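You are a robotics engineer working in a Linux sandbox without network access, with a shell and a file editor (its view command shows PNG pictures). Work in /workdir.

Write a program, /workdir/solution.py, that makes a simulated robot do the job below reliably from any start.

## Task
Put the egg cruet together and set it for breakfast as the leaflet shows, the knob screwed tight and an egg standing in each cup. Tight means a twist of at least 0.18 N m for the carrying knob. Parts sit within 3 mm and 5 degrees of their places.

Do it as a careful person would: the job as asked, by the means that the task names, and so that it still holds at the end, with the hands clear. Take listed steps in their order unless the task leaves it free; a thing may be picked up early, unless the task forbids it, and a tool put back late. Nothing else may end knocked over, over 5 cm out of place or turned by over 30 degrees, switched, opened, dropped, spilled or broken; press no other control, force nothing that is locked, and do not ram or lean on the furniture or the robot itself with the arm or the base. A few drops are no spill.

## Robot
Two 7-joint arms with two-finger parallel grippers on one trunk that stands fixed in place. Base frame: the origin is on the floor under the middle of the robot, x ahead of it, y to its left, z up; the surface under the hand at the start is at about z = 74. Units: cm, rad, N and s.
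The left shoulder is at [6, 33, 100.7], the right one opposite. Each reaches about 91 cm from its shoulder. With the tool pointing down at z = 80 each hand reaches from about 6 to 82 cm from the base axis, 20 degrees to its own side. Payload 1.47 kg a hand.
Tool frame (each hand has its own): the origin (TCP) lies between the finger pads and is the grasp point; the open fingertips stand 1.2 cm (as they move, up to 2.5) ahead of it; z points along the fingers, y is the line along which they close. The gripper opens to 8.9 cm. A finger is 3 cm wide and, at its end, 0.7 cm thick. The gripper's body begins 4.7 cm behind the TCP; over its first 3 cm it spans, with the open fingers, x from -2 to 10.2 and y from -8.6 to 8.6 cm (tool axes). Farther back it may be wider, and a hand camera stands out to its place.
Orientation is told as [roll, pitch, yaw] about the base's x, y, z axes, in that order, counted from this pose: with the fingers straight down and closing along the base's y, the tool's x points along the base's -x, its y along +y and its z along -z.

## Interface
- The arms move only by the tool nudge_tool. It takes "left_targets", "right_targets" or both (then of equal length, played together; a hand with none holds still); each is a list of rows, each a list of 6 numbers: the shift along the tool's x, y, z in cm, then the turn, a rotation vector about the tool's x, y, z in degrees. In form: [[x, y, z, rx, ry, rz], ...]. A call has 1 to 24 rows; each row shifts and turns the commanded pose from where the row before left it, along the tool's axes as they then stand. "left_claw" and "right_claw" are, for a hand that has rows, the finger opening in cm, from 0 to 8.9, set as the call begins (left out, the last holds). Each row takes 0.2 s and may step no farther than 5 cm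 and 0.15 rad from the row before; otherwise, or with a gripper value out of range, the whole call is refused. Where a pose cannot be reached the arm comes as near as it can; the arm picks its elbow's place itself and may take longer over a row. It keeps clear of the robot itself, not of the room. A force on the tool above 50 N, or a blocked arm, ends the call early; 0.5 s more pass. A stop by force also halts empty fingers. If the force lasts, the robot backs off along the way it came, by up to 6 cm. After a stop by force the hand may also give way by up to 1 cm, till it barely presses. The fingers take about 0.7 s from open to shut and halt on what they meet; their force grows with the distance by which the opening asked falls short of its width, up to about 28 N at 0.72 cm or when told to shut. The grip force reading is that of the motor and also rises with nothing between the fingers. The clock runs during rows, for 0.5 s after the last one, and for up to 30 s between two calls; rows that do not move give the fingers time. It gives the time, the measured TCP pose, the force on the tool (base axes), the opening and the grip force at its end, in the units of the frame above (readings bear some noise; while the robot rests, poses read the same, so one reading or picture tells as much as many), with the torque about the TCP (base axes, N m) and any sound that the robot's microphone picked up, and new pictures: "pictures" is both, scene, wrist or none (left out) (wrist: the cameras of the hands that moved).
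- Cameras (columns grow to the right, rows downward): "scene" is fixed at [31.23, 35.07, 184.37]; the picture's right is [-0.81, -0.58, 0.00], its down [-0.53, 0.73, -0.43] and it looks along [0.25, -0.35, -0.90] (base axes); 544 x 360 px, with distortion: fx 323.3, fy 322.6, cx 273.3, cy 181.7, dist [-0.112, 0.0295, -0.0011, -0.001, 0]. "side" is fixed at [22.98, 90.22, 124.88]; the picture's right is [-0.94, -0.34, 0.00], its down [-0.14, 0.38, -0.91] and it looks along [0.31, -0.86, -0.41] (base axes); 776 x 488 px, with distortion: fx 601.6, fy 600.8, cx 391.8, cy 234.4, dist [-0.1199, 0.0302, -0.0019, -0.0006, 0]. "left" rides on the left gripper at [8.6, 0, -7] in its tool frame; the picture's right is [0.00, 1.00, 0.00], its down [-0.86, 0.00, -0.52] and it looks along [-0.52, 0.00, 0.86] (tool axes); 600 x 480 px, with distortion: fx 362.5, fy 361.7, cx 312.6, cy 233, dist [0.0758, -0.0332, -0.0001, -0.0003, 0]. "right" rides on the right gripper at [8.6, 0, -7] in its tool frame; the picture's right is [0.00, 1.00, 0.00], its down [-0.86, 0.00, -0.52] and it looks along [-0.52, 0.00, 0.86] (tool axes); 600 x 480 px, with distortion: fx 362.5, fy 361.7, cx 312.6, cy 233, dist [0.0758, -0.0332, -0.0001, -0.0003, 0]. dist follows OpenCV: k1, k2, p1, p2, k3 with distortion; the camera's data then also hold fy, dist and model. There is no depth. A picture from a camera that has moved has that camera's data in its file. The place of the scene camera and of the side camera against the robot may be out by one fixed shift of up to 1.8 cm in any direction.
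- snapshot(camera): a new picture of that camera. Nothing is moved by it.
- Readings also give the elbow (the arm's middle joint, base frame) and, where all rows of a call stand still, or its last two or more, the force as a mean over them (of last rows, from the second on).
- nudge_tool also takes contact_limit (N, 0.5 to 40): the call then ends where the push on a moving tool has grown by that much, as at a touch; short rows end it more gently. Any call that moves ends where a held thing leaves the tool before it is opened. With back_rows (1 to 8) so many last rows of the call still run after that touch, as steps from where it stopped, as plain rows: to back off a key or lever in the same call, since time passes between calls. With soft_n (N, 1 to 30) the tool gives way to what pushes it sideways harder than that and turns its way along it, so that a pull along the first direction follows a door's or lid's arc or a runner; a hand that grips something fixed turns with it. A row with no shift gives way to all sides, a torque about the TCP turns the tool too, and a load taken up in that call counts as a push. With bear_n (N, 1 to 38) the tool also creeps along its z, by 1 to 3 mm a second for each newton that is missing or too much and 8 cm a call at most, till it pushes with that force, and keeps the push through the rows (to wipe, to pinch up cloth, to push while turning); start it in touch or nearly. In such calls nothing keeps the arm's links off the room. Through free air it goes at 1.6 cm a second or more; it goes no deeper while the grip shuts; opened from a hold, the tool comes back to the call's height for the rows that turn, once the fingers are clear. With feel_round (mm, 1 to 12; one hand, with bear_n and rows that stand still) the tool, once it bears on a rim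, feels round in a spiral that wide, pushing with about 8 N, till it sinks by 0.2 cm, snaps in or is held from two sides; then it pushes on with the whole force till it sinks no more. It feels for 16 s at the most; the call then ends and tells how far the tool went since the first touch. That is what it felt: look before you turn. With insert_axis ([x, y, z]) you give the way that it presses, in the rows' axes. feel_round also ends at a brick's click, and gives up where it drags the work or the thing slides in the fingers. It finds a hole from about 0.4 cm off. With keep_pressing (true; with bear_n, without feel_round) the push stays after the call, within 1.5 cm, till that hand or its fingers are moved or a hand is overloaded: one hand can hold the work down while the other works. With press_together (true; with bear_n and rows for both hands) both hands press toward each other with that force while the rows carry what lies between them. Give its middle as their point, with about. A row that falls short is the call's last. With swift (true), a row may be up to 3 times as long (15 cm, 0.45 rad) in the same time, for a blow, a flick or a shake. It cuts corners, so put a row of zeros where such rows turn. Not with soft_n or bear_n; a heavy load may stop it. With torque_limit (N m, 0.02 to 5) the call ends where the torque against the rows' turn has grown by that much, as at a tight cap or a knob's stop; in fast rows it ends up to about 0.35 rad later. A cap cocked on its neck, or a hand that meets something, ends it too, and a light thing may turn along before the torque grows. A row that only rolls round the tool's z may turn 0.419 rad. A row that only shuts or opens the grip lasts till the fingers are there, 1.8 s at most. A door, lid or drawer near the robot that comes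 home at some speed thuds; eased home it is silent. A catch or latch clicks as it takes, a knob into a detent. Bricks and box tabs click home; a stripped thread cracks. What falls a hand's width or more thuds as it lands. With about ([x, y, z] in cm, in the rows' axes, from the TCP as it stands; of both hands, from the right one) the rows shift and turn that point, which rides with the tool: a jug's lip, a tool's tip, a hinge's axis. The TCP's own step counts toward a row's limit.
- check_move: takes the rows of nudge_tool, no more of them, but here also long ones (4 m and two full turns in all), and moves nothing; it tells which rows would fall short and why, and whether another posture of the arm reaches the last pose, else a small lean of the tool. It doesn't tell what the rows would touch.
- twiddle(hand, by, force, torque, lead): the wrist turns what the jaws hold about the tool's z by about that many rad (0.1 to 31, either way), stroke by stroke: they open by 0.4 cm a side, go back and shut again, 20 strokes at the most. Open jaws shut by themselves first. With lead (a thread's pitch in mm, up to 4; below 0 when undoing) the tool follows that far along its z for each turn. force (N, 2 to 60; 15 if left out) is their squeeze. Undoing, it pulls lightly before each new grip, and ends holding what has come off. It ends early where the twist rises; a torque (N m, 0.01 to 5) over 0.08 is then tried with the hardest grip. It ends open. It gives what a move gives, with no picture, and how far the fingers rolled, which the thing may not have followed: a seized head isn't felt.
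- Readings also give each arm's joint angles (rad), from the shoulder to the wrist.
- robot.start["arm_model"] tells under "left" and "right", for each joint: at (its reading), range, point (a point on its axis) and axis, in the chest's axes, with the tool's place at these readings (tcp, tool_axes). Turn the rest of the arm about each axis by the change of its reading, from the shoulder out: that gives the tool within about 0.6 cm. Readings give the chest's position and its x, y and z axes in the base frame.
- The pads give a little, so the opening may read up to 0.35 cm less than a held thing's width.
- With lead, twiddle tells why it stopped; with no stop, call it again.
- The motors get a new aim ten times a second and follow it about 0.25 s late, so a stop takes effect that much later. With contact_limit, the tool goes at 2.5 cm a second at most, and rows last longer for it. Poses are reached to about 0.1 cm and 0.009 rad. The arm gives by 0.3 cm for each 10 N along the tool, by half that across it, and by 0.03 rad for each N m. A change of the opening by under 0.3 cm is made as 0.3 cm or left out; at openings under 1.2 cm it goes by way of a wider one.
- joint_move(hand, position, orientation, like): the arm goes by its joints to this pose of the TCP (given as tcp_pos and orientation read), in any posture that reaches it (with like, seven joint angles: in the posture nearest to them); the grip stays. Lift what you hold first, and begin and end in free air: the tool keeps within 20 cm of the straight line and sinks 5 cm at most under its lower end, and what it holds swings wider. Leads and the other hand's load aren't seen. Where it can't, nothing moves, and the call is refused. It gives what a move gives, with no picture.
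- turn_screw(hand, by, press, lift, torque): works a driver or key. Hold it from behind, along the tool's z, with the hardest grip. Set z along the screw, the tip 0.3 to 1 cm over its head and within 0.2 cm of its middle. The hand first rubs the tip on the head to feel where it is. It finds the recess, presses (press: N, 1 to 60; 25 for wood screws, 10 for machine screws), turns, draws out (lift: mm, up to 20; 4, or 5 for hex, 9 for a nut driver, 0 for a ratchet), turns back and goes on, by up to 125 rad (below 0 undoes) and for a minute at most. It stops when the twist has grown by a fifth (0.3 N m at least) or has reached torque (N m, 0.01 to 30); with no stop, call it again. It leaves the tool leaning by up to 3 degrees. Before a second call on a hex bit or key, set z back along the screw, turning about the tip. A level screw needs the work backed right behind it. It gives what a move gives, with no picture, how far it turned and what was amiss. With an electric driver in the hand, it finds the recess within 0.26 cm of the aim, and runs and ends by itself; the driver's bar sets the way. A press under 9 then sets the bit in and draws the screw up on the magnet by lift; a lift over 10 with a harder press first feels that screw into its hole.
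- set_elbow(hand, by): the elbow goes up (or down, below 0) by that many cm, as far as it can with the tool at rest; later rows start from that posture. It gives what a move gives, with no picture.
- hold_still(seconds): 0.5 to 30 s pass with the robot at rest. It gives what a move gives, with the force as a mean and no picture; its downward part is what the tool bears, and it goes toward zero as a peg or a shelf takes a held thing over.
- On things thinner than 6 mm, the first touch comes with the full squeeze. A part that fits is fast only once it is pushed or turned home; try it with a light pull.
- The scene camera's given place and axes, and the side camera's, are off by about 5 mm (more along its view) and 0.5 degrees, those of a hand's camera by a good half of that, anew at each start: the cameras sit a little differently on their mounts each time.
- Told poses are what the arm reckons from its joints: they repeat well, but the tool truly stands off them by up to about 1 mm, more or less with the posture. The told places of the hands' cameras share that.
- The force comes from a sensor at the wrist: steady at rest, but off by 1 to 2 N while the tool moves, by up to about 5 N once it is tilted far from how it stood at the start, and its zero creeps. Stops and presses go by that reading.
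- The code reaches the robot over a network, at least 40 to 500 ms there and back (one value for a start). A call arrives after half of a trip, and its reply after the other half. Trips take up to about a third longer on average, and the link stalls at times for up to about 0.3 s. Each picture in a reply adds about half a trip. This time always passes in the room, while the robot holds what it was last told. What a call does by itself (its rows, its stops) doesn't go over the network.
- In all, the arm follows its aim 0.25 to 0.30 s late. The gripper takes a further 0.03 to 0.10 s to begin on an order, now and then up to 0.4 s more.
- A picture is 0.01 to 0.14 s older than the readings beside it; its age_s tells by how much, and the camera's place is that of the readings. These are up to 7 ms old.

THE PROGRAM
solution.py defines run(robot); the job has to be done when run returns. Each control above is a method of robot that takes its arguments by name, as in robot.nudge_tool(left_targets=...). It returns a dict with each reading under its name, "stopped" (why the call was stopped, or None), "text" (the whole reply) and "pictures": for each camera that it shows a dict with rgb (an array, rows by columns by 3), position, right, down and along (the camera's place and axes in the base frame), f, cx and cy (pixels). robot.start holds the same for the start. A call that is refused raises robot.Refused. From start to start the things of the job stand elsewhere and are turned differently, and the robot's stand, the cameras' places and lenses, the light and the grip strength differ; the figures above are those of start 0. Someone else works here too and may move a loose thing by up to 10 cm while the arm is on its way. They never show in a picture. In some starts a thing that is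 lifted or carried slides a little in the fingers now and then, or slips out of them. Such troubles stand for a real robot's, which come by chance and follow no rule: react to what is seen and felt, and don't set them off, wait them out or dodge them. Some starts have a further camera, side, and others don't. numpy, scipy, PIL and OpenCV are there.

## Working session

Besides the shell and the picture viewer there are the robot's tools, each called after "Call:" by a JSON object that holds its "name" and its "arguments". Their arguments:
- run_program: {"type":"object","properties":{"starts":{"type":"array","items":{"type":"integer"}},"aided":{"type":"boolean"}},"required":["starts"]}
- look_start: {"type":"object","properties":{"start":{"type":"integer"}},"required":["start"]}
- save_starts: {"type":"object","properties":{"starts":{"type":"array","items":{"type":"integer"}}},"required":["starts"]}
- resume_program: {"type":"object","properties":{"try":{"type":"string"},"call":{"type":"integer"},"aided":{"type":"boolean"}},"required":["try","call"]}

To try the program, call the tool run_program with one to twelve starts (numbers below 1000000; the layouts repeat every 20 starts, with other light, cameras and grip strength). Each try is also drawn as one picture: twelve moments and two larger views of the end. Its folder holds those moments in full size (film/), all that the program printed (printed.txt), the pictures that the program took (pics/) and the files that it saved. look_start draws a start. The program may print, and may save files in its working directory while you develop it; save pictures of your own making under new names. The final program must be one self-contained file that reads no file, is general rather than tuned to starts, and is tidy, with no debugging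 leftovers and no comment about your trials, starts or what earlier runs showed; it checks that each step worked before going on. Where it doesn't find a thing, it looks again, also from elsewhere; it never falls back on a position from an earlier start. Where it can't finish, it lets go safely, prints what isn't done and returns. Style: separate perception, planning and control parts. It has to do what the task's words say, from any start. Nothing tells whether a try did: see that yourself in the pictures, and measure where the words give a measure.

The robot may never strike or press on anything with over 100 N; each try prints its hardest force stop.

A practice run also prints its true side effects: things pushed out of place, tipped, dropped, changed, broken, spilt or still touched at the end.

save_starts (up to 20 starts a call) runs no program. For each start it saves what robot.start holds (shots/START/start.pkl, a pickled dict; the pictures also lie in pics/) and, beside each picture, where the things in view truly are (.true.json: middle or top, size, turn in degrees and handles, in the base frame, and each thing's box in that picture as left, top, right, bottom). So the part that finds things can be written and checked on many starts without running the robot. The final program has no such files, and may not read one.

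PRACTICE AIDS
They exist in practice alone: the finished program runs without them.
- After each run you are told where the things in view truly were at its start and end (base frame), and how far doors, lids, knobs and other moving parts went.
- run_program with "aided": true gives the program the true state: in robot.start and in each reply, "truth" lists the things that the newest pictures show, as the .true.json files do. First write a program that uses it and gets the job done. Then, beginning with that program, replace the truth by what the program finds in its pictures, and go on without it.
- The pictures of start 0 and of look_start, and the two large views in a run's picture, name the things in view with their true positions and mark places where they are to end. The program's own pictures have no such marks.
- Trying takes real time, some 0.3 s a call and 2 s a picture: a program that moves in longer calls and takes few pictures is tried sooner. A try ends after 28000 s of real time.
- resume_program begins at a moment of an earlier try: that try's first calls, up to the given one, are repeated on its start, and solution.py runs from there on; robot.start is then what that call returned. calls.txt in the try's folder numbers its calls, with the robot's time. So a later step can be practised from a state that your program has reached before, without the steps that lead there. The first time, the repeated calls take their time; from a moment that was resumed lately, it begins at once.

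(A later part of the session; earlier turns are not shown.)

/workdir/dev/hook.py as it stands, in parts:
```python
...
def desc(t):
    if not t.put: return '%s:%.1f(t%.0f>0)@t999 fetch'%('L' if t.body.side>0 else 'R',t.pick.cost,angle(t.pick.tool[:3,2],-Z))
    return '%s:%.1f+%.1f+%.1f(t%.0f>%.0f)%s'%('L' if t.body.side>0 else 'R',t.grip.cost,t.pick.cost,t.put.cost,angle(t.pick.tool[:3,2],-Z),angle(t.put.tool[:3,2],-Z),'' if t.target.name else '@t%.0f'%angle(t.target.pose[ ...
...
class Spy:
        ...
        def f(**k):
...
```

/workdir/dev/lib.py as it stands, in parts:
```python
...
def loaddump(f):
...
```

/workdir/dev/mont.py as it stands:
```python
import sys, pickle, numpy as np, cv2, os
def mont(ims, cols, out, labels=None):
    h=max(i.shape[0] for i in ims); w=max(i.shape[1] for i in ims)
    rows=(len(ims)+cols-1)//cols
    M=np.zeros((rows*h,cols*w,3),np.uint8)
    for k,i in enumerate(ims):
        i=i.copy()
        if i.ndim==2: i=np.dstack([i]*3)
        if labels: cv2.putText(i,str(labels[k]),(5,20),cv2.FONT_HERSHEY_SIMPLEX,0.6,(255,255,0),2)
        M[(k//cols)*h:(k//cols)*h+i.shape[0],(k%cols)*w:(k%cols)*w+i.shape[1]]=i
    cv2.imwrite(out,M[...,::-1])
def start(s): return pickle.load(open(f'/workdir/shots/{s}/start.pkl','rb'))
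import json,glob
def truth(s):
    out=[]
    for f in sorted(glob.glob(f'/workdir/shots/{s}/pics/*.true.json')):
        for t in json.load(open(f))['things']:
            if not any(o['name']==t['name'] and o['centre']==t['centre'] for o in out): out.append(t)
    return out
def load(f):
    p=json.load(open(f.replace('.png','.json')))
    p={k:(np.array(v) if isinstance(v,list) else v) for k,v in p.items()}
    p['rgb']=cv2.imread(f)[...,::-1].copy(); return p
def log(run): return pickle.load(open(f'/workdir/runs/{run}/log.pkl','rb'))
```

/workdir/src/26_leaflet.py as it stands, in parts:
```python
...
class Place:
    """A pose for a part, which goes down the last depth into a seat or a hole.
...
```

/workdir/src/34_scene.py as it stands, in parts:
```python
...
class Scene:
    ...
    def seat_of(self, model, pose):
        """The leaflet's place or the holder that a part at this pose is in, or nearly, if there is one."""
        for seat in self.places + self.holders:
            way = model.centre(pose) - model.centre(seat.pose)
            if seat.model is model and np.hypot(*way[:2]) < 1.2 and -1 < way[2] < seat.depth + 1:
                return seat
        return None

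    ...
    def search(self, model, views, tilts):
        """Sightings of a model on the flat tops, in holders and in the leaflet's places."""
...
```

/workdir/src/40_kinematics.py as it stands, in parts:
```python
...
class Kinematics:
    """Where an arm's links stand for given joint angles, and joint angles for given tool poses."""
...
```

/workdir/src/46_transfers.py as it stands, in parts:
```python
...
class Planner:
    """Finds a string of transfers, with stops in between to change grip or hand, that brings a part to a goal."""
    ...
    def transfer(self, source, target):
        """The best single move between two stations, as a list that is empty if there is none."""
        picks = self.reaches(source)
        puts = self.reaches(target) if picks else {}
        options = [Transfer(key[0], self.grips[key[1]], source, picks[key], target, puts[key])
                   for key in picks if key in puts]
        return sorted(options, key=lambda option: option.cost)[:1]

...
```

```bash
cd /workdir; cat src/56_handler.py; cat src/60_job.py
```

```text
TIGHT = 0.26
TAPS = np.vstack([0 * X] + [radius * turn(Z, np.arange(0, 360, step))[:, :3, 0]
                            for radius, step in ((0.22, 60), (0.45, 30))])
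TOPPLING = (53, 58)  # tilts from which a bar that is held by its faces settles flat when it is let go


class Handler:
    """Carries out transfers: takes a part, carries it, sets it down and lets go."""

    def __init__(self, arms):
        self.arms, self.scene = arms, arms.scene
        self.knob_tight = False

    def move(self, planner, transfer):
        arm = next(arm for arm in self.arms if arm.body is transfer.body)
        try:
            self.take(arm, planner, transfer)
        except Trouble:
            self.scene.snags.append(transfer.pick.tool)
            raise
        if transfer.target:
            self.deliver(arm, transfer.grip, transfer.target, transfer.put)
        else:
            self.free_hand(arm)

    def take(self, arm, planner, transfer):
        """Pick a part up and see how it lies in the hand; one taken askew settles only once it is lifted."""
        part, opening = planner.part, planner.opening(transfer.grip, transfer.pick, transfer.source)
        self.approach(arm, part, transfer.pick, opening)
        self.close(arm, part, transfer, opening)
        if transfer.target:
            view = arm.look()
            dump('held', [view], self.scene, part, arm.pose @ arm.hold.pose)  #DBG
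            arm.hold.size_up(view, arm.pose, self.scene.blockers(part))
        fallen = part.model is SPOON and not transfer.source.depth
        if not (self.draw_out(arm, planner) if fallen else self.lift(arm, transfer.source.rise)):
            self.release(arm, opening, transfer.pick.way)
            raise Trouble(f"the {part.model.name} couldn't be lifted")
        if not transfer.target:
            view = arm.look()
            dump('held', [view], self.scene, part, arm.pose @ arm.hold.pose)  #DBG
            arm.hold.size_up_askew(view, arm.pose, self.scene.obstacles(part))

    def approach(self, arm, part, reach, opening):
        """Bring the open fingers round a part, after a last look at it."""
        model = part.model
        self.arms.travel(arm, shift(*reach.way) @ reach.tool, reach.joints)
        view = arm.look(opening)
        found = fit(model, part.pose, [view], self.scene.blockers(part), SLIDING, reaches=(10, 6, 4, 2))
        dbg('ready', (found.pose - part.pose)[:3, 3], 'q %.2f %.2f %.1f' % (found.outline, found.paint, found.sight), 'opening', opening)  #DBG
        dump('ready', [view], self.scene, part, found.pose)  #DBG
        blind = end_on(model, part.pose, view)
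        if found.sight > 0.15 and (found.paint if blind else found.quality) < DOUBTFUL:
            raise Trouble(f"the {model.name} is no longer where it was")
        correction = shift(*model.centre(found.pose) - part.centre) if found.sight > 0.15 and not blind else np.eye(4)
        tool, part.pose = correction @ reach.tool, correction @ part.pose
        arm.glide((shift(*reach.way / 4) @ tool, 1.0), (tool, 0.3), contact_limit=6)
        if np.linalg.norm((arm.pose - tool)[:3, 3]) > 0.3:
            dbg('met', (arm.pose - tool)[:3, 3], arm.force)  #DBG
            arm.glide((shift(*reach.way) @ tool, 1.0))
            raise Trouble(f"the fingers met something on the way to the {model.name}")
        if model is SPOON and angle(part.pose[:3, 2], Z) > 70:
            self.touch_down(arm, part)

    def touch_down(self, arm, part):
        """Feel for the top under the fingertips and stop just over it, so that they get well round a lying spoon.

        Of one that lies flat, the touch also tells the exact height.
        """
        start = arm.pose  #DBG
        arm.glide((shift(z=-0.6) @ arm.pose, 0.08), contact_limit=2)
        dbg('touched', (arm.pose - start)[:3, 3], arm.force, bool(arm.stopped))  #DBG
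        if arm.stopped:
            centres, radii = arm.load.spheres(arm.pose)
            rise = (centres[:, 2] - radii).min() - SPOON.lowest(part.pose)
            dbg('rise', rise, part.pose[2, 2])  #DBG
            if abs(part.pose[2, 2]) < 0.01 and abs(rise) < 0.4:
                part.pose = shift(z=rise) @ part.pose
            arm.glide((shift(z=0.07) @ arm.pose, 0.1))

    def close(self, arm, part, transfer, opening):
        """Shut the fingers; a knob that is on its stud is also unscrewed, and a bar taken askew may turn on edge."""
        grip, model = transfer.grip, part.model
        before, force = arm.pose, arm.force  #DBG
        arm.set_opening(0)
        dbg('closed', model.name, arm.width, (arm.force - force) @ arm.pose[:3, :3], (arm.pose - before)[:3, 3] @ arm.pose[:3, :3])  #DBG
        pose = model.aligned(inverse(arm.pose) @ part.pose, inverse(grip.tool))
        if transfer.source.name == "knob":
            self.unscrew(arm)
        least = BAR.height if model is BAR and not transfer.target else grip.width
        if not max(least - 0.55, 0.35 * least) < arm.width < grip.width + grip.extra + 0.3:
            dbg('width', arm.width)  #DBG
            self.release(arm, opening, transfer.pick.way)
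            raise Trouble(f"the fingers didn't close on the {model.name} as they should")
        if transfer.target:
            pose[1, 3] -= model.centre(pose)[1]
        arm.hold, part.fetched = Hold(part, pose, arm.width), not transfer.target

    def draw_out(self, arm, planner):
        """Draw a fallen spoon out from under what would catch it, and raise it with care; tells whether it came."""
        aside, start = planner.way_aside(arm.pose, arm.load), shift(z=SKIM) @ arm.pose
        dbg('aside', aside)  #DBG
        if aside.any():
            arm.glide((start, 0.2), (shift(*aside) @ start, 0.4), contact_limit=4)
        return self.lift(arm, OVER_BAR)

    def lift(self, arm, rise):
        """Raise the held part, or go back if it is fast; tells whether it came."""
        start = arm.pose
        came = arm.glide((shift(z=1) @ start, 0.3), (shift(z=rise) @ start, 1.5), contact_limit=7)
        if not came:
            arm.glide((start, 0.3), contact_limit=12)
        return came

    def withdraw(self, arm, rise, idle_force):
        """Take a part back off its place, unless a light pull shows that it has caught there; tells whether it came."""
        start = arm.pose
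        arm.glide((shift(z=0.5) @ start, 0.2))
        dbg('pulled', arm.force - idle_force)  #DBG
        if arm.force[2] > idle_force[2] - 5 and self.lift(arm, rise - 0.5):
            return True
        arm.glide((start, 0.2))
        return False

    def deliver(self, arm, grip, target, reach):
        """Set the held part down at the target; where either has moved too far for that, find a new way or a stop."""
        hold, model, failures = arm.hold, arm.hold.part.model, 0
        for _ in range(6):
            planned = model.aligned(target.pose, reach.tool @ inverse(grip.tool))
            self.arms.travel(arm, shift(z=target.rise) @ planned @ inverse(hold.pose), reach.joints)
            wanted, idle_force = model.aligned(self.aim(arm, target), planned), arm.force
            if (model.deviation(hold.pose, inverse(grip.tool)) > (0.3, 5, 5)).any() \
                    or model.deviation(wanted, planned)[0] > 1.5:
                grip, target, reach = self.way_down(arm, [target])
                continue
            short = self.seat(arm, wanted @ inverse(hold.pose), target, spiral=3 + 2 * failures)
            if target.keeps(short, failures > 0) or not self.withdraw(arm, max(target.rise - short, 2), idle_force):
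                if model is KNOB and target.name:
                    self.screw(arm)
                hold.part.pose = model.levelled(wanted)
                planner = Planner(self.scene, [arm.body], hold.part)
                self.release(arm, min(planner.opening(grip, reach, target), grip.width + 1.2), reach.way)
                return
            failures += 1
            if failures == 3:
                break
        self.scene.snags.append(reach.tool)
        raise Trouble(f"the {model.name} doesn't go into its place")

    def way_down(self, arm, targets=()):
        """The grip as it now is, with the first of the targets or else a stop where it lets the hand put its part."""
        part = arm.hold.part
        grip = Grip(inverse(arm.hold.pose), arm.hold.width, 0.0, True)
        planner = Planner(self.scene, [arm.body], part, grips=[grip])
        tilts = TOPPLING if part.model is BAR and grip.width < 1.8 else ()
        for stations in [[target] for target in targets] + list(planner.stops(tilts)):
            options = [(station, reach) for station in stations for reach in planner.reaches(station).values()]
            if options:
                station, reach = min(options, key=lambda option: option[1].cost)
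                dbg('way down', station.name, show(part.model, station.pose), reach.cost)  #DBG
                return grip, station, reach
        raise Trouble(f"there is no way to put the {part.model.name} down")

    def aim(self, arm, target):
        """Look at the held part and at its target; gives the pose that the target turns out to have."""
        scene, hold, view = self.scene, arm.hold, arm.look()
        shows = hold.follow(view, arm.pose, scene.obstacles(hold.part).grown(0.2))
        dbg('aim', err(hold.part.model, arm.pose @ hold.pose))  #DBG
        dump('aim', [view], scene, hold.part, arm.pose @ hold.pose)  #DBG
        if not shows:
            raise Trouble(f"the {hold.part.model.name} can't be made out in the hand")
        hold.part.pose = arm.pose @ hold.pose
        return scene.pinpoint(target, [view])

    def seat(self, arm, tool, target, spiral):
        """Lower the held part until it bears, if need be push and feel for the hole; gives how far it stays short."""
        def height():
            return (arm.pose - tool)[2, 3]

        depth, down = target.depth, (-Z @ tool[:3, :3]).tolist()
        entry = [(depth - 0.3, 0.1), (0.4, 0.3)] if depth > 1 and target.model is not EGG else []
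        legs = [(depth + 0.5, 0.6)] + entry + [(-0.5 if depth else -1.0, 0.1)]
        arm.glide((shift(z=depth + 1.2) @ tool, 1.0), contact_limit=6)
        if target.in_rack:
            self.tap_for_hole(arm, shift(z=depth) @ tool)
        for _ in range(6):
            before = height()
            arm.glide(*[(frame(tool[:3, :3], arm.pose[:3, 3] + (level - before) * Z), pace)
                        for level, pace in legs if level < before], contact_limit=4)
            dbg('lowered', (arm.pose - tool)[:3, 3], arm.force, arm.width)  #DBG
            touch = height()
            if touch > target.slack and depth:
                arm.nudge(np.zeros((4, 6)), bear_n=6, insert_axis=down)
                dbg('pushed', (arm.pose - tool)[:3, 3], arm.force)  #DBG
            if height() > max(target.slack, touch - 0.3) and target.name and target.model is not EGG:
                arm.nudge(np.zeros((2, 6)), bear_n=6, feel_round=spiral, insert_axis=down)
                dbg('felt', (arm.pose - tool)[:3, 3], arm.force)  #DBG
            if height() < target.slack or height() > touch - 0.3:
                break
        return height()

    def tap_for_hole(self, arm, mouth):
        """Try spots round a pose until the spoon's end goes in; feeling would twist it out of a mere pinch."""
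        for offset in TAPS:
            spot = shift(*offset) @ mouth
            arm.glide((shift(z=spot[2, 3] + 0.6 - arm.pose[2, 3]) @ arm.pose, 0.4), (shift(z=0.6) @ spot, 0.3))
            went = arm.glide((shift(z=-1.0) @ spot, 0.1), contact_limit=3)
            dbg('tap', offset, (arm.pose - spot)[:3, 3], arm.force, went, arm.width)  #DBG
            if went or arm.pose[2, 3] < spot[2, 3] - 0.7:
                return

    def screw(self, arm):
        """Turn the knob until the twist tells that it is tight."""
        arm.hold = None
        for _ in range(4):
            arm.call("twiddle", hand=arm.hand, by=15, force=20, torque=TIGHT, lead=10 * THREAD_PITCH)
            dbg('twiddled', arm.pose[:3, 3], arm.force, arm.torque, arm.width)  #DBG
            if arm.stopped:
                self.knob_tight = "torque" in arm.stopped
                break

    def unscrew(self, arm):
        """Turn the knob back until it is free, and hold it."""
        self.knob_tight, start = False, arm.pose
        for _ in range(4):
            arm.call("twiddle", hand=arm.hand, by=-15, force=20, torque=2 * TIGHT, lead=-10 * THREAD_PITCH)
            dbg('untwiddled', arm.pose[:3, 3], arm.force, arm.torque, arm.width)  #DBG
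            if arm.stopped:
                break
        arm.glide((frame(start[:3, :3], arm.pose[:3, 3]), 1.0))
        arm.set_opening(0)

    def release(self, arm, opening, way):
        arm.hold = None
        arm.set_opening(opening)
        arm.glide((shift(*way / 4) @ arm.pose, 0.5), (shift(*way) @ arm.pose, 1.5))

    def free_hand(self, arm):
        """Put down what the hand holds: neatly if that can be done, else by lowering it until it bears."""
        try:
            self.deliver(arm, *self.way_down(arm))
        except Trouble:
            dbg('free_hand', sys.exc_info()[1])  #DBG
            if not arm.hold:
                raise
        if arm.hold:
            self.lower_anyhow(arm)

    def lower_anyhow(self, arm):
        """Lower the held part just as it lies in the hand, over the nearest free spot that the arm can get to."""
        hold, spots = arm.hold, Planner(self.scene, [], arm.hold.part).free_spots()
        for spot in sorted(spots, key=lambda spot: np.linalg.norm(spot - arm.pose[:3, 3])):
            if self.arms.try_travel(arm, frame(arm.pose[:3, :3], spot + 14 * Z), arm.joints):
                break
        arm.glide((shift(z=self.scene.level - arm.pose[2, 3]) @ arm.pose, 0.3), contact_limit=4)
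        hold.part.pose = arm.pose @ hold.pose
        self.release(arm, arm.width + 1.2, BACK_OFF * Z)


# ======================================================================================
# The job
# ======================================================================================

TOLERANCES = {COLUMN: (0.27, 4, 12), BAR: (0.27, 4, 12), KNOB: (0.3, 5, 12), CUP: (0.27, 4, 12), EGG: (0.3, 4.5, 12),
              POT: (0.3, 4, 12), SPOON: (0.4, 7, 14)}
REVIEWED = (0.3, 5, 14)
MOST_SETBACKS, MOST_MOVES = 18, 7


class Job:
    """Works through the leaflet's steps in their order."""

    def __init__(self, robot):
        left, right = Arm(robot, "left"), Arm(robot, "right")
        self.scene = Scene([arm.view_of(robot.start["pictures"][arm.hand]) for arm in (left, right)])
        self.arms = Arms(left, right, self.scene)
        self.lookout, self.handler = Lookout(self.arms), Handler(self.arms)

    def open_places(self):
        return [goal for goal in self.scene.places if goal not in self.scene.filled]

    def measure(self, part, goal, views):
        """How far a part that the views have just located is off its place, as a share of what will do."""
        wanted = self.scene.pinpoint(goal, views)
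        dbg('deviation', goal.name, part.model.deviation(part.pose, wanted), part.centre - part.model.centre(wanted))  #DBG
        return (part.model.deviation(part.pose, wanted) / TOLERANCES[part.model]).max()

    def sits(self, part, goal, leeway=1.0):
        """Look at a part and tell whether it is in its place, the knob also tight; in doubt, look from more sides."""
        for sides in (2, 4):
            views = self.lookout.inspect(part, sides)
            if not views:
                raise Trouble(f"the {part.model.name} is not where it was")
            loose = part.model is KNOB and not self.handler.knob_tight
            if loose or self.scene.seat_of(part.model, part.pose) is not goal:
                return False
            if self.measure(part, goal, views) < leeway:
                return True
        return False

    def plan(self, part, goal):
        planner = Planner(self.scene, [arm.body for arm in self.arms], part)
        seat = self.scene.seat_of(part.model, part.pose)
        return planner, planner.plan(Place(part.model, part.pose, *(seat.depth, seat.name) if seat else ()), goal)

    def choose(self, goal):
        """The part that is to fill a place: the one that is there already, or the one that gets there most easily."""
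        if goal.model is POT:
            return self.lookout.tell_pots_apart()[goal.name]
        scene = self.scene
        parts = [part for part in scene.parts if part.model is goal.model and part not in scene.filled.values()]
        if not parts:
            raise Trouble(f"there is no {goal.model.name} to be seen")
        there = [part for part in parts if scene.seat_of(part.model, part.pose) is goal]
        if there or len(parts) == 1:
            return (there + parts)[0]
        return min(parts, key=lambda part: self.rank(part, goal))

    def rank(self, part, goal):
        """A sorting key by the ease of a part's way; a fallen spoon goes first, since it may be in the others' way."""
        plan = self.plan(part, goal)[1]
        can_wait = part.model is SPOON and self.scene.seat_of(SPOON, part.pose) is not None
        return not plan, can_wait, sum(step.cost for step in plan)

    def fill(self, goal):
        """Move a part until it is seen to sit in its place."""
        part = self.choose(goal)
        for _ in range(MOST_MOVES):
            if self.sits(part, goal):
                self.scene.filled[goal] = part
                self.scene.reopen_places()
                return
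            planner, plan = self.plan(part, goal)
            dbg('plan', goal.name, [desc(t) for t in plan])  #DBG
            if not plan:
                raise Trouble(f"there is no way to bring the {part.model.name} to its place")
            self.handler.move(planner, plan[0])
        raise Trouble(f"the {part.model.name} doesn't stay in its place")

    def review(self):
        """Look over the finished cruet, and strike off what isn't in its place after all."""
        scene = self.scene
        views = [view for arm in self.arms.in_turn() for view in self.lookout.circle(arm)]
        for goal, part in list(scene.filled.items()):
            if not self.built_in(goal) and not scene.confirm(part, views, REVIEWED):
                del scene.filled[goal]
                if self.sits(part, goal, 1.3):
                    scene.filled[goal] = part
                dbg('review', goal.name, goal in scene.filled)  #DBG

    def built_in(self, goal):
        """Whether what is in a place is held fast by the post or hidden under something that is in place."""
        return goal.model in (COLUMN, BAR, KNOB) or any(other.on == goal.name for other in self.scene.filled)

    def recover(self):
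        """Empty the hands and find out where everything is now."""
        scene = self.scene
        for arm in self.arms:
            if arm.hold:
                self.handler.free_hand(arm)
            self.arms.draw_up(arm)
        self.lookout.look_again([part for goal, part in scene.filled.items() if self.built_in(goal)])
        scene.reopen_places()

    def work(self):
        """Fill the places; whatever goes wrong, look again and go on from what is found."""
        for _ in range(MOST_SETBACKS):
            try:
                self.recover() if self.lookout.surveyed else self.lookout.look_round()
                while self.open_places():
                    self.fill(self.open_places()[0])
                self.review()
                if not self.open_places():
                    return
            except Exception as trouble:
                import traceback; dbg('TROUBLE', trouble if isinstance(trouble, Trouble) else 'Traceback ' + traceback.format_exc())  #DBG
                print("setback:", trouble)
                if isinstance(trouble, Slip):
                    self.scene.let_fall(trouble.part)

    def finish(self):
        """Leave the hands empty and clear, and tell what isn't done."""
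        for arm in self.arms.in_turn():
            try:
                if arm.hold:
                    self.handler.free_hand(arm)
                self.arms.draw_up(arm)
                self.arms.park(arm)
            except Trouble as trouble:
                print(f"the {arm.hand} arm couldn't be put away: {trouble}")
        names = [goal.name for goal in self.open_places()]
        print("not done: " + ", ".join(names) if names else "the cruet is put together and set")


def run(robot):
    job = Job(robot)
    job.work()
    job.finish()
```

```bash
cd /workdir; cat src/26_leaflet.py; cat dev/ed.py; cat dev/build.py; ls dev | tr '\n' ' '; ls runs | tail -20
```

```text
@dataclass(eq=False)
class Place:
    """A pose for a part, which goes down the last depth into a seat or a hole.

    The leaflet's places have names; on names the place that one is in, if that isn't the base itself.
    """
    model: Model
    pose: np.ndarray
    depth: float = 0.0
    name: str = ""
    on: str = ""

    @property
    def in_rack(self):
        return self.model is SPOON and self.depth > 0 and not self.name

    @property
    def rise(self):
        """How high above it a part is free to be carried."""
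        return max(self.depth + 2.5, 5.0)

    @property
    def slack(self):
        """How far above it a part may seem to come to rest and yet be in; the knob still has to be screwed down."""
        if not self.depth:
            return 1.0
        return (THREAD_LENGTH + self.depth) / 2 if self.model is KNOB else 0.55

    def keeps(self, short, retried):
        """Whether a part that stops so far short may be let go, since it may just have slid down in the fingers."""
        if self.model is SPOON:
            return short < 2.2
        return short < (1.3 if retried and self.model is not KNOB else self.slack)

    def at(self, pose):
        return replace(self, pose=pose @ self.pose)


SEAT_DEPTH, POT_DEPTH, SPOON_DEPTH, EGG_HEIGHT = 0.8, 0.8, 0.8, 1.95
THREAD_LENGTH, THREAD_PITCH = 0.6, 0.1
BAR_TOP = COLUMN.height + BAR.height
LEAFLET_STEPS = (
    [Place(COLUMN, shift(), STUD_HEIGHT, "column"),
     Place(BAR, shift(z=COLUMN.height), STUD_HEIGHT - COLUMN.height, "spoon bar"),
     Place(KNOB, shift(z=BAR_TOP), STUD_HEIGHT - BAR_TOP, "knob")]
    + [Place(CUP, shift(x, y, -SEAT_DEPTH), SEAT_DEPTH, f"cup {k + 1}") for k, (x, y) in enumerate(CUP_SEATS)]
    + [Place(EGG, shift(x, y, EGG_HEIGHT - SEAT_DEPTH), CUP.height - EGG_HEIGHT, f"egg {k + 1}", f"cup {k + 1}")
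       for k, (x, y) in enumerate(CUP_SEATS)]
    + [Place(POT, shift(0, y, -POT_DEPTH), POT_DEPTH, name) for name, y in POT_SEATS.items()]
    + [Place(SPOON, shift(0, y, -SPOON_DEPTH), BAR_TOP + SPOON_DEPTH, f"spoon {k + 1}", "spoon bar")
       for k, y in enumerate(SPOON_HOLES)])
TRAY_HOLDERS = ([Place(EGG, shift(x, y, TRAY_HEIGHT + 0.2), 0.7) for x, y in RINGS]
                + [Place(SPOON, RACK_ON_TRAY @ shift(y=y, z=-RACK_DEPTH), RACK_DEPTH) for y in RACK_HOLES])


def rep(name, old, new, count=1):
    import glob
    p=glob.glob(f'/workdir/src/{name}*.py')[0]; s=open(p).read()
    assert old in s, (name, old[:60])
    open(p,'w').write(s.replace(old,new) if count==0 else s.replace(old,new,count))
def cut(name, a, b, new):
    import glob
    p=glob.glob(f'/workdir/src/{name}*.py')[0]; s=open(p).read()
    i=s.index(a); j=s.index(b,i) if b else len(s)
    open(p,'w').write(s[:i]+new+s[j:])
import glob,sys
src=''.join(open(f).read() for f in sorted(glob.glob('/workdir/src/*.py')))
if sys.argv[1:]==['final']:
    src=''.join(l for l in src.splitlines(True) if not l.rstrip().endswith('#DBG'))
    open('/workdir/solution.py','w').write(src.rstrip()+'\n')
else:
    src+=open('/workdir/dev/hook.py').read()
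    for f in sys.argv[1:]: src+=open(f).read()
    src+='\nrun = hooked(run)\n'
    open('/workdir/solution.py','w').write(src)
compile(open('/workdir/solution.py').read(),'solution.py','exec')
build.py cap.py chk.py e2.py e3.py e30.py e31.py e32.py e33.py e4.py e40.py e41.py e42.py e43.py e44.py e45.py e46.py e47.py e48.py e49.py e50.py e51.py e52.py e53.py e54.py e55.py ed.py endv.py fitlib.py geo.py hook.py lg lib.py mont.py sm.py surv.py t1.py t10.py t11.py t12.py t13.py t14.py t15.py t16.py t17.py t18.py t19.py t2.py t20.py t21.py t22.py t23.py t24.py t25.py t26.py t27.py t28.py t29.py t3.py t30.py t31.py t32.py t33.py t34.py t35.py t36.py t37.py t38.py t39.py t4.py t40.py t41.py t42.py t5.py t6.py t60.py t61.py t62.py t63.py t64.py t65.py t66.py t7.py t70.py t71.py t72.py t73.py t74.py t75.py t76.py t77.py t8.py t9.py vd.py x1.py x2.py xlib.py 028_start500
028_start501
028_start502
028_start503
028_start504
028_start505
029_start126
029_start127
029_start128
029_start129
029_start130
029_start131
030_start132
030_start133
030_start134
030_start135
030_start136
030_start137
031_start126
031_start137
```

```bash
cd /workdir; for r in runs/031*; do echo $r; grep -n "plan spoon\|TROUBLE\|tap " $r/printed.txt | cut -c1-220 | head -50; done
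```

```text
runs/031_start126
runs/031_start137
```

```bash
cd /workdir; cat dev/lg; ls runs/031_start126 | head; grep -n "plan\|TROUBLE\|tap" runs/031_start126/printed.txt | tail -40 | cut -c1-260; ls -la runs/031_start126 | head -20; cat dev/t77.py | head -60
```

```text
#!/bin/bash
# lg RUN_start FROM TO [pattern]
f=$(ls -d /workdir/runs/$1 | head -1)/log.txt
awk -v a=$2 -v b=$3 '{n=substr($1,2)+0; if (n>=a && n<=b) print}' $f | grep -E "${4:-.}" | grep -v "] found\|] confirm\|] base \|touch | *$" | sed -e 's/nudge_tool stopped in row//; s/(left hand)//; s/(right hand)//; s/it sank and bears again, or is held from two sides/sank/; s/tool went since the first touch//; s/truth tilt/tt/; s/  */ /g; s/\[ /[/g; s/ \]/]/g; s/^\[\([0-9]*\) [0-9]* [0-9]*\]/\1/' | cut -c1-${W:-190}
calls.txt
d078_inspect.pkl
d082_inspect.pkl
d084_ready.pkl
d087_held.pkl
d095_aim.pkl
d106_inspect.pkl
d110_ready.pkl
d113_held.pkl
d117_aim.pkl
total 142112
drwxr-xr-x   4 agent agent    4096 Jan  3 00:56 .
drwxr-xr-x 126 agent agent    4096 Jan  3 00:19 ..
-rw-r--r--   1 agent agent   21913 Jan  1  1970 calls.txt
-rw-r--r--   1 agent agent 1738341 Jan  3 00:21 d078_inspect.pkl
-rw-r--r--   1 agent agent 1738341 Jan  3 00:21 d082_inspect.pkl
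-rw-r--r--   1 agent agent  872937 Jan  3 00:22 d084_ready.pkl
-rw-r--r--   1 agent agent  872937 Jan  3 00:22 d087_held.pkl
-rw-r--r--   1 agent agent  872937 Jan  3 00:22 d095_aim.pkl
-rw-r--r--   1 agent agent 1738341 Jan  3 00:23 d106_inspect.pkl
-rw-r--r--   1 agent agent  872937 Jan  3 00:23 d110_ready.pkl
-rw-r--r--   1 agent agent  872937 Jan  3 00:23 d113_held.pkl
-rw-r--r--   1 agent agent  872937 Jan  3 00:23 d117_aim.pkl
-rw-r--r--   1 agent agent 1736064 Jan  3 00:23 d128_inspect.pkl
-rw-r--r--   1 agent agent 1736064 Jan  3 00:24 d134_inspect.pkl
-rw-r--r--   1 agent agent  870660 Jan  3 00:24 d139_ready.pkl
-rw-r--r--   1 agent agent  870660 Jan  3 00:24 d142_held.pkl
-rw-r--r--   1 agent agent  870660 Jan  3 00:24 d146_aim.pkl
-rw-r--r--   1 agent agent 1738341 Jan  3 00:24 d156_inspect.pkl
-rw-r--r--   1 agent agent 1738341 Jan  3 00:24 d160_inspect.pkl
from lib import *
ref={}
for f in sorted(glob.glob('../runs/031_start126/d*_aim.pkl')):
    views,sc,part,d=loaddump(f); v=views[0]
    hand='left' if np.linalg.norm((inverse(v.told)@v.pose)[:3,3]-[-0.2,-0.13,-0.32])<0.025 else 'right'
    ref[hand]=(inverse(v.told)@v.pose, v.told[:3,3]-v._pic['position'])
print({k:v[1] for k,v in ref.items()})
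ims=[];labs=[]
for n in ('790_right','793_right','803_right','849_right','895_right','946_right','992_right','1038_right'):
    v=View(load(f'../runs/029_start126/pics/{n}.png'),*ref['right']); tool=v.told@inverse(CAMERA); v.hand=finger_solids(0.45).at(tool)
    hs=[h for h in sc.holders if h.model is SPOON]; h=min(hs,key=lambda h:np.linalg.norm((h.pose-tool)[:2,3]))
    want=shift(z=h.rise if n>'800' or n<'2' else 0)@h.pose
    f=fit(RACK,sc.rack,[v],NOTHING,SHIFTED,reaches=(8,5,3,2))
    print(n,(tool-h.pose)[:3,3],'tilt %.0f'%angle(tool[:3,2],-Z),'rack',(f.pose-sc.rack)[:3,3],'%.2f'%f.outline)
    ims.append(crop(v,want[:3,3]+Z*0,4,400,[outline(SPOON.shapes,want,v),outline(RACK.shapes,f.pose,v)])); labs.append(n)
mont([np.clip(255*(i/255)**0.7,0,255).astype(np.uint8) for i in ims],4,'../tmp/a.png',labs)
```

```bash
cd /workdir; W=230 dev/lg 031_start126 0 3000 "plan spoon|TROUBLE|tap " | head -40; echo; W=230 dev/lg 031_start137 0 3000 "plan spoon|TROUBLE|tap " | head -40; echo; for r in runs/02[2-7]_*; do W=200 dev/lg $(basename $r) 0 3000 "plan spoon" | grep -c . ; done | tr '\n' ' '; grep -n "def desc" -A8 dev/hook.py
```

```text
134 plan spoon bar ['L:1.5+1.1+1.5(t10>10)']
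214 TROUBLE the cup slipped out of the fingers
315 TROUBLE the cup is no longer where it was
690 plan spoon 1 ['R:0.2+1.7+1.4(t15>15)']
722 plan spoon 2 ['R:0.0+2.3+2.4(t30>30)@t0', 'L:0.2+2.7+2.5(t30>30)']
743 tap [0. 0. 0.] [0.05 -0.03 -1.04] [0.7 -0.8 0.1] True 0.48
753 plan spoon 2 ['L:0.0+3.0+1.3(t33>37)@t0', 'L:0.2+2.7+2.5(t30>30)']
768 tap [0. 0. 0.] [-0. 0. 0.12] [0.1 0.4 1.] False 0.48
770 tap [0.22 0. 0.] [0.03 -0.02 0.14] [-0.1 0.3 0.9] False 0.48
772 tap [0.11 0.19 0.] [-0.01 -0.03 0.13] [0.2 0.5 0.5] False 0.48
774 tap [-0.11 0.19 0.] [0.04 0.06 -0.96] [-1.4 1.5 0.4] True 0.48
785 plan spoon 2 ['L:0.2+2.9+2.5(t30>30)']
816 plan spoon 3 ['R:3.0+0.8+0.6(t30>30)@t0', 'R:0.2+0.3+1.8(t15>15)']
831 tap [0. 0. 0.] [-0.08 -0.06 -0.98] [1.7 -1.4 -0.5] True 0.68
842 plan spoon 3 ['R:0.2+0.4+1.8(t14>15)']
875 plan spoon 4 ['R:0.2+2.4+4.0(t23>23)']

105 plan spoon bar ['L:1.5+3.4+1.8(t20>20)']
568 plan spoon 1 ['R:0.2+0.9+1.4(t15>15)']
601 plan spoon 2 ['R:0.0+1.5+0.7(t30>30)@t0', 'L:0.2+2.1+2.4(t30>30)']
620 tap [0. 0. 0.] [0.12 -0.03 -1.01] [0.4 0.3 -0.8] True 0.48
630 plan spoon 2 ['R:0.0+1.4+0.8(t34>37)@t0', 'L:0.2+2.1+2.4(t30>30)']
643 tap [0. 0. 0.] [0.01 -0.01 -1.01] [0.7 0.5 -0.8] True 0.68
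653 plan spoon 2 ['L:0.2+2.3+2.4(t29>30)']
687 plan spoon 3 ['R:0.2+1.8+1.1(t8>7)']
718 plan spoon 4 ['R:0.2+1.1+4.4(t23>22)']

5 5 6 1 5 5 5 11 11 5 6 5 6 5 5 5 6 5 5 5 5 5 5 5 5 5 5 5 6 5 26 5 6 5 5 5 25:def desc(t):
26-    if not t.put: return '%s:%.1f(t%.0f>0)@t999 fetch'%('L' if t.body.side>0 else 'R',t.pick.cost,angle(t.pick.tool[:3,2],-Z))
27-    return '%s:%.1f+%.1f+%.1f(t%.0f>%.0f)%s'%('L' if t.body.side>0 else 'R',t.grip.cost,t.pick.cost,t.put.cost,angle(t.pick.tool[:3,2],-Z),angle(t.put.tool[:3,2],-Z),'' if t.target.name else '@t%.0f'%angle(t.target.pose[:3,2],Z))
28-_view_init = View.__init__
29-def _vi(self, picture, *a, **k):
30-    _view_init(self, picture, *a, **k); self._pic = picture
31-View.__init__ = _vi
32-class Spy:
33-    def __init__(s, robot): s.r = robot; s.start = robot.start; s.Refused = robot.Refused; s.last = robot.start
```

```bash
cd /workdir; cat dev/lib.py; ls runs/031_start126 | grep -E "d7[0-9][0-9]|d8[0-2]" | tr '\n' ' '; ls runs/031_start137 | grep -E "d(59|6[0-6])" | tr '\n' ' '; cat dev/t76.py | head -40
```

```text
import glob as _g, os as _o
for _f in sorted(_g.glob('/workdir/src/*.py')): exec(compile(open(_f).read(),_f,'exec'))
exec(open("/workdir/dev/hook.py").read())
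from mont import mont, start, truth, load, log
np.set_printoptions(suppress=True,linewidth=200,precision=3)
def crop(v,c,r,out=300,pts=(),cols=((255,0,0),(0,255,0),(0,255,255))):
    uv,d=v.project(np.array(c,float)); R=r*v.focal[0]/d; k=R*2/out
    M=np.array([[k,0,uv[0]-R],[0,k,uv[1]-R]])
    im=np.clip(cv2.warpAffine(v.image,M,(out,out),flags=cv2.INTER_CUBIC|cv2.WARP_INVERSE_MAP),0,255).astype(np.uint8)
    for P,col in zip(pts,cols):
        for q in (v.project(P)[0]-(uv-R))/k:
            if 0<=q[0]<out-2 and 0<=q[1]<out-2: im[int(q[1]+.5):int(q[1]+.5)+2,int(q[0]+.5):int(q[0]+.5)+2]=col
    return im
def outline(shapes,pose,v):
    out=[]
    for s in shapes:
        P,T,ok=s.edges(place(inverse(pose),v.eye)[None]); out.append(place(pose,P[0][ok[0]]))
    return np.concatenate(out)
import pickle, glob
def survey(s):
    f=glob.glob(f'/workdir/runs/00[78]_start{s}/survey.pkl')[0]
    d=pickle.load(open(f,'rb')); views=[]
    for o in d['views']:
        v=View(o['pic']); v.pose=o['pose']; v.told=o['told']; v.hand=Solids(*o['hand']); views.append(v)
    sc=Scene.__new__(Scene); sc.filled={}; sc.snags=[]; sc.set_base(d['base']); sc.trays=[]; sc.holders=[]; sc.furniture=NOTHING; sc.parts=[]
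    _TRUTH[:]=truth(s%20)
    return views,sc
def plane(v,o,u,w,ur,vr,res,step=1,gain=1):
    us=np.arange(ur[0],ur[1],res); vs=np.arange(vr[1],vr[0],-res)
    W,U=np.meshgrid(vs,us,indexing='ij'); P=np.asarray(o)+U[...,None]*np.asarray(u)+W[...,None]*np.asarray(w)
    im=np.clip(gain*cv2.remap(v.image,v.project(P)[0].astype(np.float32),None,cv2.INTER_CUBIC),0,255).astype(np.uint8)
    for a in np.arange(np.ceil(ur[0]/step)*step,ur[1],step):
        c=int(round((a-ur[0])/res))
        if c<im.shape[1]: im[::6,c]=(0,255,255); cv2.putText(im,'%g'%a,(c+1,im.shape[0]-3),0,0.4,(255,0,0),1)
    for a in np.arange(np.ceil(vr[0]/step)*step,vr[1],step):
        r=int(round((vr[1]-a)/res))
        if r<im.shape[0]: im[r,::6]=(0,255,255); cv2.putText(im,'%g'%a,(1,r-1),0,0.4,(255,0,0),1)
    return im
MODELS={m.name:m for m in STOCK}
def loaddump(f):
    d=pickle.load(open(f,'rb')); views=[]
    for o in d['views']:
        v=View(o['pic']); v.pose=o['pose']; v.told=o['told']; v.hand=Solids(*o['hand']); views.append(v)
    sc=Scene.__new__(Scene); sc.filled={}; sc.snags=[]; sc.set_base(d['base']); sc.table=d['table']; sc.trays=d['trays']; sc.furniture=Solids(*d['furn'])
    sc.holders=[h.at(sc.trays[-1]) for h in TRAY_HOLDERS]; sc.rack=sc.trays[-1]@RACK_ON_TRAY; sc.parts=[Part(MODELS[n],p) for n,p in d['parts']]
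    part=d['part'] and Part(MODELS[d['part'][0]],d['part'][1])
    _TRUTH[:]=d['truth']
    return views,sc,part,d
def seen(model,pose,v,blockers=NOTHING):
    P=outline(model.shapes,pose,v); return P[v.sees(P,blockers)]
d700_aim.pkl d716_inspect.pkl d722_inspect.pkl d728_ready.pkl d731_held.pkl d740_aim.pkl d753_inspect.pkl d759_ready.pkl d762_held.pkl d765_aim.pkl d785_inspect.pkl d787_ready.pkl d790_held.pkl d796_aim.pkl d809_inspect.pkl d816_inspect.pkl d820_ready.pkl d823_held.pkl d828_aim.pkl d594_inspect.pkl d601_inspect.pkl d607_ready.pkl d610_held.pkl d617_aim.pkl d630_inspect.pkl d634_ready.pkl d637_held.pkl d640_aim.pkl d653_inspect.pkl d659_ready.pkl d662_held.pkl d667_aim.pkl from lib import *
import os
names=sorted((os.path.basename(f)[:-4] for f in glob.glob('../runs/029_start126/pics/*.png') if 'scene' not in f and 'side' not in f),key=lambda n:int(n.split('_')[0]))
print(len(names), names[-1])
sel=[n for n in names if 100<=int(n.split('_')[0])<=330][:60]
mont([cv2.resize(load(f'../runs/029_start126/pics/{n}.png')['rgb'],(190,152),interpolation=cv2.INTER_AREA) for n in sel],10,'../tmp/a.png',[s.split('_')[0]+s.split('_')[1][0] for s in sel])
sel=names[-100:-8]
mont([cv2.resize(load(f'../runs/029_start126/pics/{n}.png')['rgb'],(160,128),interpolation=cv2.INTER_AREA) for n in sel],12,'../tmp/b.png',[s.split('_')[0]+s.split('_')[1][0] for s in sel])
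```

```bash
cd /workdir; sed -n 1,40p src/40_kinematics.py; grep -n "Kinematics(" -r src dev/*.py | head -5; grep -n "def resting_arm" -A12 src/*.py
```

```text
# ======================================================================================
# Planning
# ======================================================================================

FINGERS_DOWN = turn(Y, 180)


def tool_pose(position, heading, tilt):
    """A pose with the hand's camera toward the heading; a tilt above zero raises the camera's side."""
    return frame(origin=position) @ turn(Z, np.add(heading, 180)) @ turn(Y, tilt) @ FINGERS_DOWN


def wrapped(angles):
    return (angles + np.pi) % (2 * np.pi) - np.pi


class Kinematics:
    """Where an arm's links stand for given joint angles, and joint angles for given tool poses."""

    def __init__(self, start, hand):
        model = start["arm_model"][hand]
        chest = frame(np.transpose(start["chest axes"]), start["chest position"])
        self.side, self.other = 1 if hand == "left" else -1, None
        self.limits = np.array(model["range"]) + [0.08, -0.08]
        self.limits[3] = 0.45, 2.9
        self.set_axes(place(chest, model["point"]), unit(model["axis"]) @ chest[:3, :3].T)
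        to_zero = self.links(-np.array([model["at"]]))[0]
        self.set_axes(np.einsum("jab,jb->ja", to_zero[:, :3, :3], self.points) + to_zero[:, :3, 3],
                      np.einsum("jab,jb->ja", to_zero[:, :3, :3], self.axes))
        tool_axes = Rotation.from_matrix(np.transpose(model["tool_axes"])).as_matrix()
        self.tool_at_zero = to_zero[6] @ chest @ frame(tool_axes, model["tcp"])
        self.shoulder = np.array([*self.points[0, :2], self.points[1, 2]])
        self.sphere_links = ARM_SPHERES[:, 0].astype(int)
        self.sphere_centres = self.shoulder + ARM_SPHERES[:, 1:4] * [1, self.side, 1]

    def set_axes(self, points, axes):
        self.points, self.axes = points, axes
        twists = np.zeros((7, 4, 4))
        twists[:, :3, :3], twists[:, :3, 3] = np.cross(np.eye(3), axes[:, None]), np.cross(points, axes)
        self.twists, self.twists_squared = twists, twists @ twists
src/50_control.py:31:        self.body = Kinematics(robot.start, hand)
dev/t12.py:5:    K=Kinematics(st,h); q=np.array([st[h+'_joint angles']]); print(K.shoulder,K.tool(q)[0,:3,3],st[h+'_tcp_pos'],K.axes.round(2).tolist(),(K.points-K.shoulder).round(1).tolist(),K.tool_at_zero[:3,3]-K.shoulder)
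dev/t16.py:9:    sc=scene_of(s); st=start(s%20); bodies=[Kinematics(st,h) for h in ('left','right')]; bodies[0].other,bodies[1].other=bodies[::-1]; placed=set(); t0=time.time(); out=[]; n=0
dev/t19.py:3:st=start(0); body=Kinematics(st,'right')
dev/t21.py:5:L=Kinematics(st,'left'); R=Kinematics(st,'right')
src/42_routes.py:24:def resting_arm(body, scene):
src/42_routes.py-25-    """The room that an arm takes while it waits for the other."""
src/42_routes.py-26-    return arm_solids(body, body.solve(rest_pose(body, scene)[None], wall=scene.wall)[0][0])
src/42_routes.py-27-
src/42_routes.py-28-
src/42_routes.py-29-def between(start, end, step):
src/42_routes.py-30-    count = max(1, int(np.ceil(np.abs(end - start).max() / step)))
src/42_routes.py-31-    return np.linspace(start, end, count + 1)[1:]
src/42_routes.py-32-
src/42_routes.py-33-
src/42_routes.py-34-class Route:
src/42_routes.py-35-    """The search for a way between two postures. Near its ends it may be as close to things as they are."""
src/42_routes.py-36-
```

```bash
cd /workdir/dev; cat > t78.py <<'E'
from lib import *
import re
for run in sorted(glob.glob('../runs/031_*'))+sorted(glob.glob('../runs/02[2-7]_*')):
    s=int(run.split('start')[1]); st=start(s%20)
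    bodies=[Kinematics(st,h) for h in ('left','right')]; bodies[0].other,bodies[1].other=bodies[::-1]
    for l in open(run+'/log.txt'):
        if 'plan spoon' in l and 'bar' not in l and '@' in l:
            n=int(l[1:].split()[0]); f=glob.glob(f'{run}/d{n:03d}_inspect.pkl')
            if not f: print(run,n,'no dump',l.strip()[-90:]); continue
            views,sc,part,d=loaddump(f[0])
            part=min([p for p in sc.parts if p.model is SPOON],key=lambda p:np.linalg.norm(p.pose-part.pose))
            goal=[g for g in sc.places if g.name==re.search(r'spoon \d',l).group()][0]
            seat=sc.seat_of(SPOON,part.pose); src=Place(SPOON,part.pose,*(seat.depth,seat.name) if seat else ())
            pl=Planner(sc,bodies,part); dr=pl.transfer(src,goal)
            print(run[8:],n,src.in_rack,'direct',[(desc(t),round(t.cost,1)) for t in dr],'|',l.strip().split('plan')[1][:110],flush=True)
E
timeout 550 python t78.py
```

```text
031_start126 722 True direct [('R:0.2+11.7+6.9(t15>15)', np.float64(45.6))] |  spoon 2 ['R:0.0+2.3+2.4(t30>30)@t0', 'L:0.2+2.7+2.5(t30>30)']
031_start126 753 True direct [('R:0.2+11.7+6.9(t15>15)', np.float64(45.6))] |  spoon 2 ['L:0.0+3.0+1.3(t33>37)@t0', 'L:0.2+2.7+2.5(t30>30)']
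031_start126 816 True direct [('R:0.2+2.2+2.8(t30>30)', np.float64(10.2))] |  spoon 3 ['R:3.0+0.8+0.6(t30>30)@t0', 'R:0.2+0.3+1.8(t15>15)']
031_start137 601 True direct [('R:0.2+2.1+6.6(t15>15)', np.float64(19.0))] |  spoon 2 ['R:0.0+1.5+0.7(t30>30)@t0', 'L:0.2+2.1+2.4(t30>30)']
031_start137 630 True direct [('R:0.2+2.1+6.6(t15>15)', np.float64(19.0))] |  spoon 2 ['R:0.0+1.4+0.8(t34>37)@t0', 'L:0.2+2.1+2.4(t30>30)']
023_start64 819 False direct [('L:0.2+1.7+0.9(t9>7)', np.float64(7.8))] |  spoon 4 ['R:1.5(t0>0)@t999 fetch']
023_start64 890 False direct [('L:0.2+1.7+0.9(t9>7)', np.float64(7.8))] |  spoon 4 ['L:1.6(t0>0)@t999 fetch']
023_start64 911 False direct [('L:0.2+1.7+0.9(t9>7)', np.float64(7.8))] |  spoon 4 ['L:2.0+1.5+0.2(t8>2)@t88', 'R:2.5+1.2+1.4(t43>45)@t0', 'R:0.7+0.1+2.6(t15>15)']
023_start64 935 False direct [('L:0.2+0.5+0.1(t2>0)', np.float64(5.8))] |  spoon 4 ['R:3.0+2.8+1.2(t29>60)@t0', 'R:0.2+1.5+2.4(t23>22)']
027_start103 1048 False direct [] |  spoon 3 ['R:1.0(t9>0)@t999 fetch']
027_start103 1067 False direct [('R:0.2+1.4+0.1(t1>0)', np.float64(6.7))] |  spoon 3 ['R:2.5+1.6+0.2(t9>2)@t88', 'R:2.5+1.3+1.4(t43>45)@t0', 'R:0.7+0.2+0.6(t7>7)']
027_start103 1152 False direct [('R:0.2+1.4+0.1(t1>0)', np.float64(6.7))] |  spoon 3 ['R:6.4(t45>0)@t999 fetch']
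027_start103 1177 False direct [] |  spoon 3 ['R:2.5+1.5+0.2(t9>2)@t88', 'R:2.5+1.3+1.4(t43>45)@t0', 'R:0.7+0.2+0.6(t7>7)']
027_start103 1316 False direct [] |  spoon 3 ['R:2.5+1.5+2.8(t16>75)@t0', 'R:0.2+1.7+0.3(t0>0)']
027_start103 1413 False direct [('R:0.2+1.4+0.1(t1>0)', np.float64(6.7))] |  spoon 3 ['R:4.4(t33>0)@t999 fetch']
027_start103 1500 False direct [('L:0.2+1.2+1.4(t7>8)', np.float64(7.7))] |  spoon 3 ['R:1.4(t0>0)@t999 fetch']
027_start103 1519 False direct [('L:0.2+1.2+1.4(t7>8)', np.float64(7.7))] |  spoon 3 ['R:1.0(t1>0)@t999 fetch']
027_start103 1537 False direct [('L:0.2+1.2+1.4(t7>8)', np.float64(7.7))] |  spoon 3 ['R:1.1(t1>0)@t999 fetch']
027_start103 1556 False direct [('L:0.2+1.2+1.4(t7>8)', np.float64(7.7))] |  spoon 3 ['R:1.0(t1>0)@t999 fetch']
027_start103 1574 False direct [('L:0.2+1.2+1.4(t7>8)', np.float64(7.7))] |  spoon 3 ['R:1.0(t0>0)@t999 fetch']
027_start103 1592 False direct [('L:0.2+1.2+1.4(t7>8)', np.float64(7.7))] |  spoon 3 ['R:1.0(t1>0)@t999 fetch']
027_start103 1611 False direct [('L:0.2+1.2+1.4(t7>8)', np.float64(7.7))] |  spoon 3 ['R:1.0(t0>0)@t999 fetch']
027_start103 1690 False direct [('L:0.2+1.2+1.4(t7>8)', np.float64(7.7))] |  spoon 3 ['R:2.5+1.6+0.2(t10>2)@t88', 'R:2.5+1.3+1.4(t43>45)@t0', 'R:0.7+0.2+0.6(t7>7)']
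027_start103 1771 False direct [('L:0.2+1.2+1.4(t7>8)', np.float64(7.7))] |  spoon 3 ['R:2.5+2.2+4.4(t29>60)@t0', 'R:0.7+0.0+0.6(t7>7)']
027_start103 1825 False direct [('L:0.2+1.9+2.2(t14>15)', np.float64(9.3))] |  spoon 4 ['L:2.5+1.8+0.3(t11>2)@t88', 'R:2.5+1.3+1.4(t43>45)@t0', 'R:0.7+0.1+3.2(t15>15)']
```

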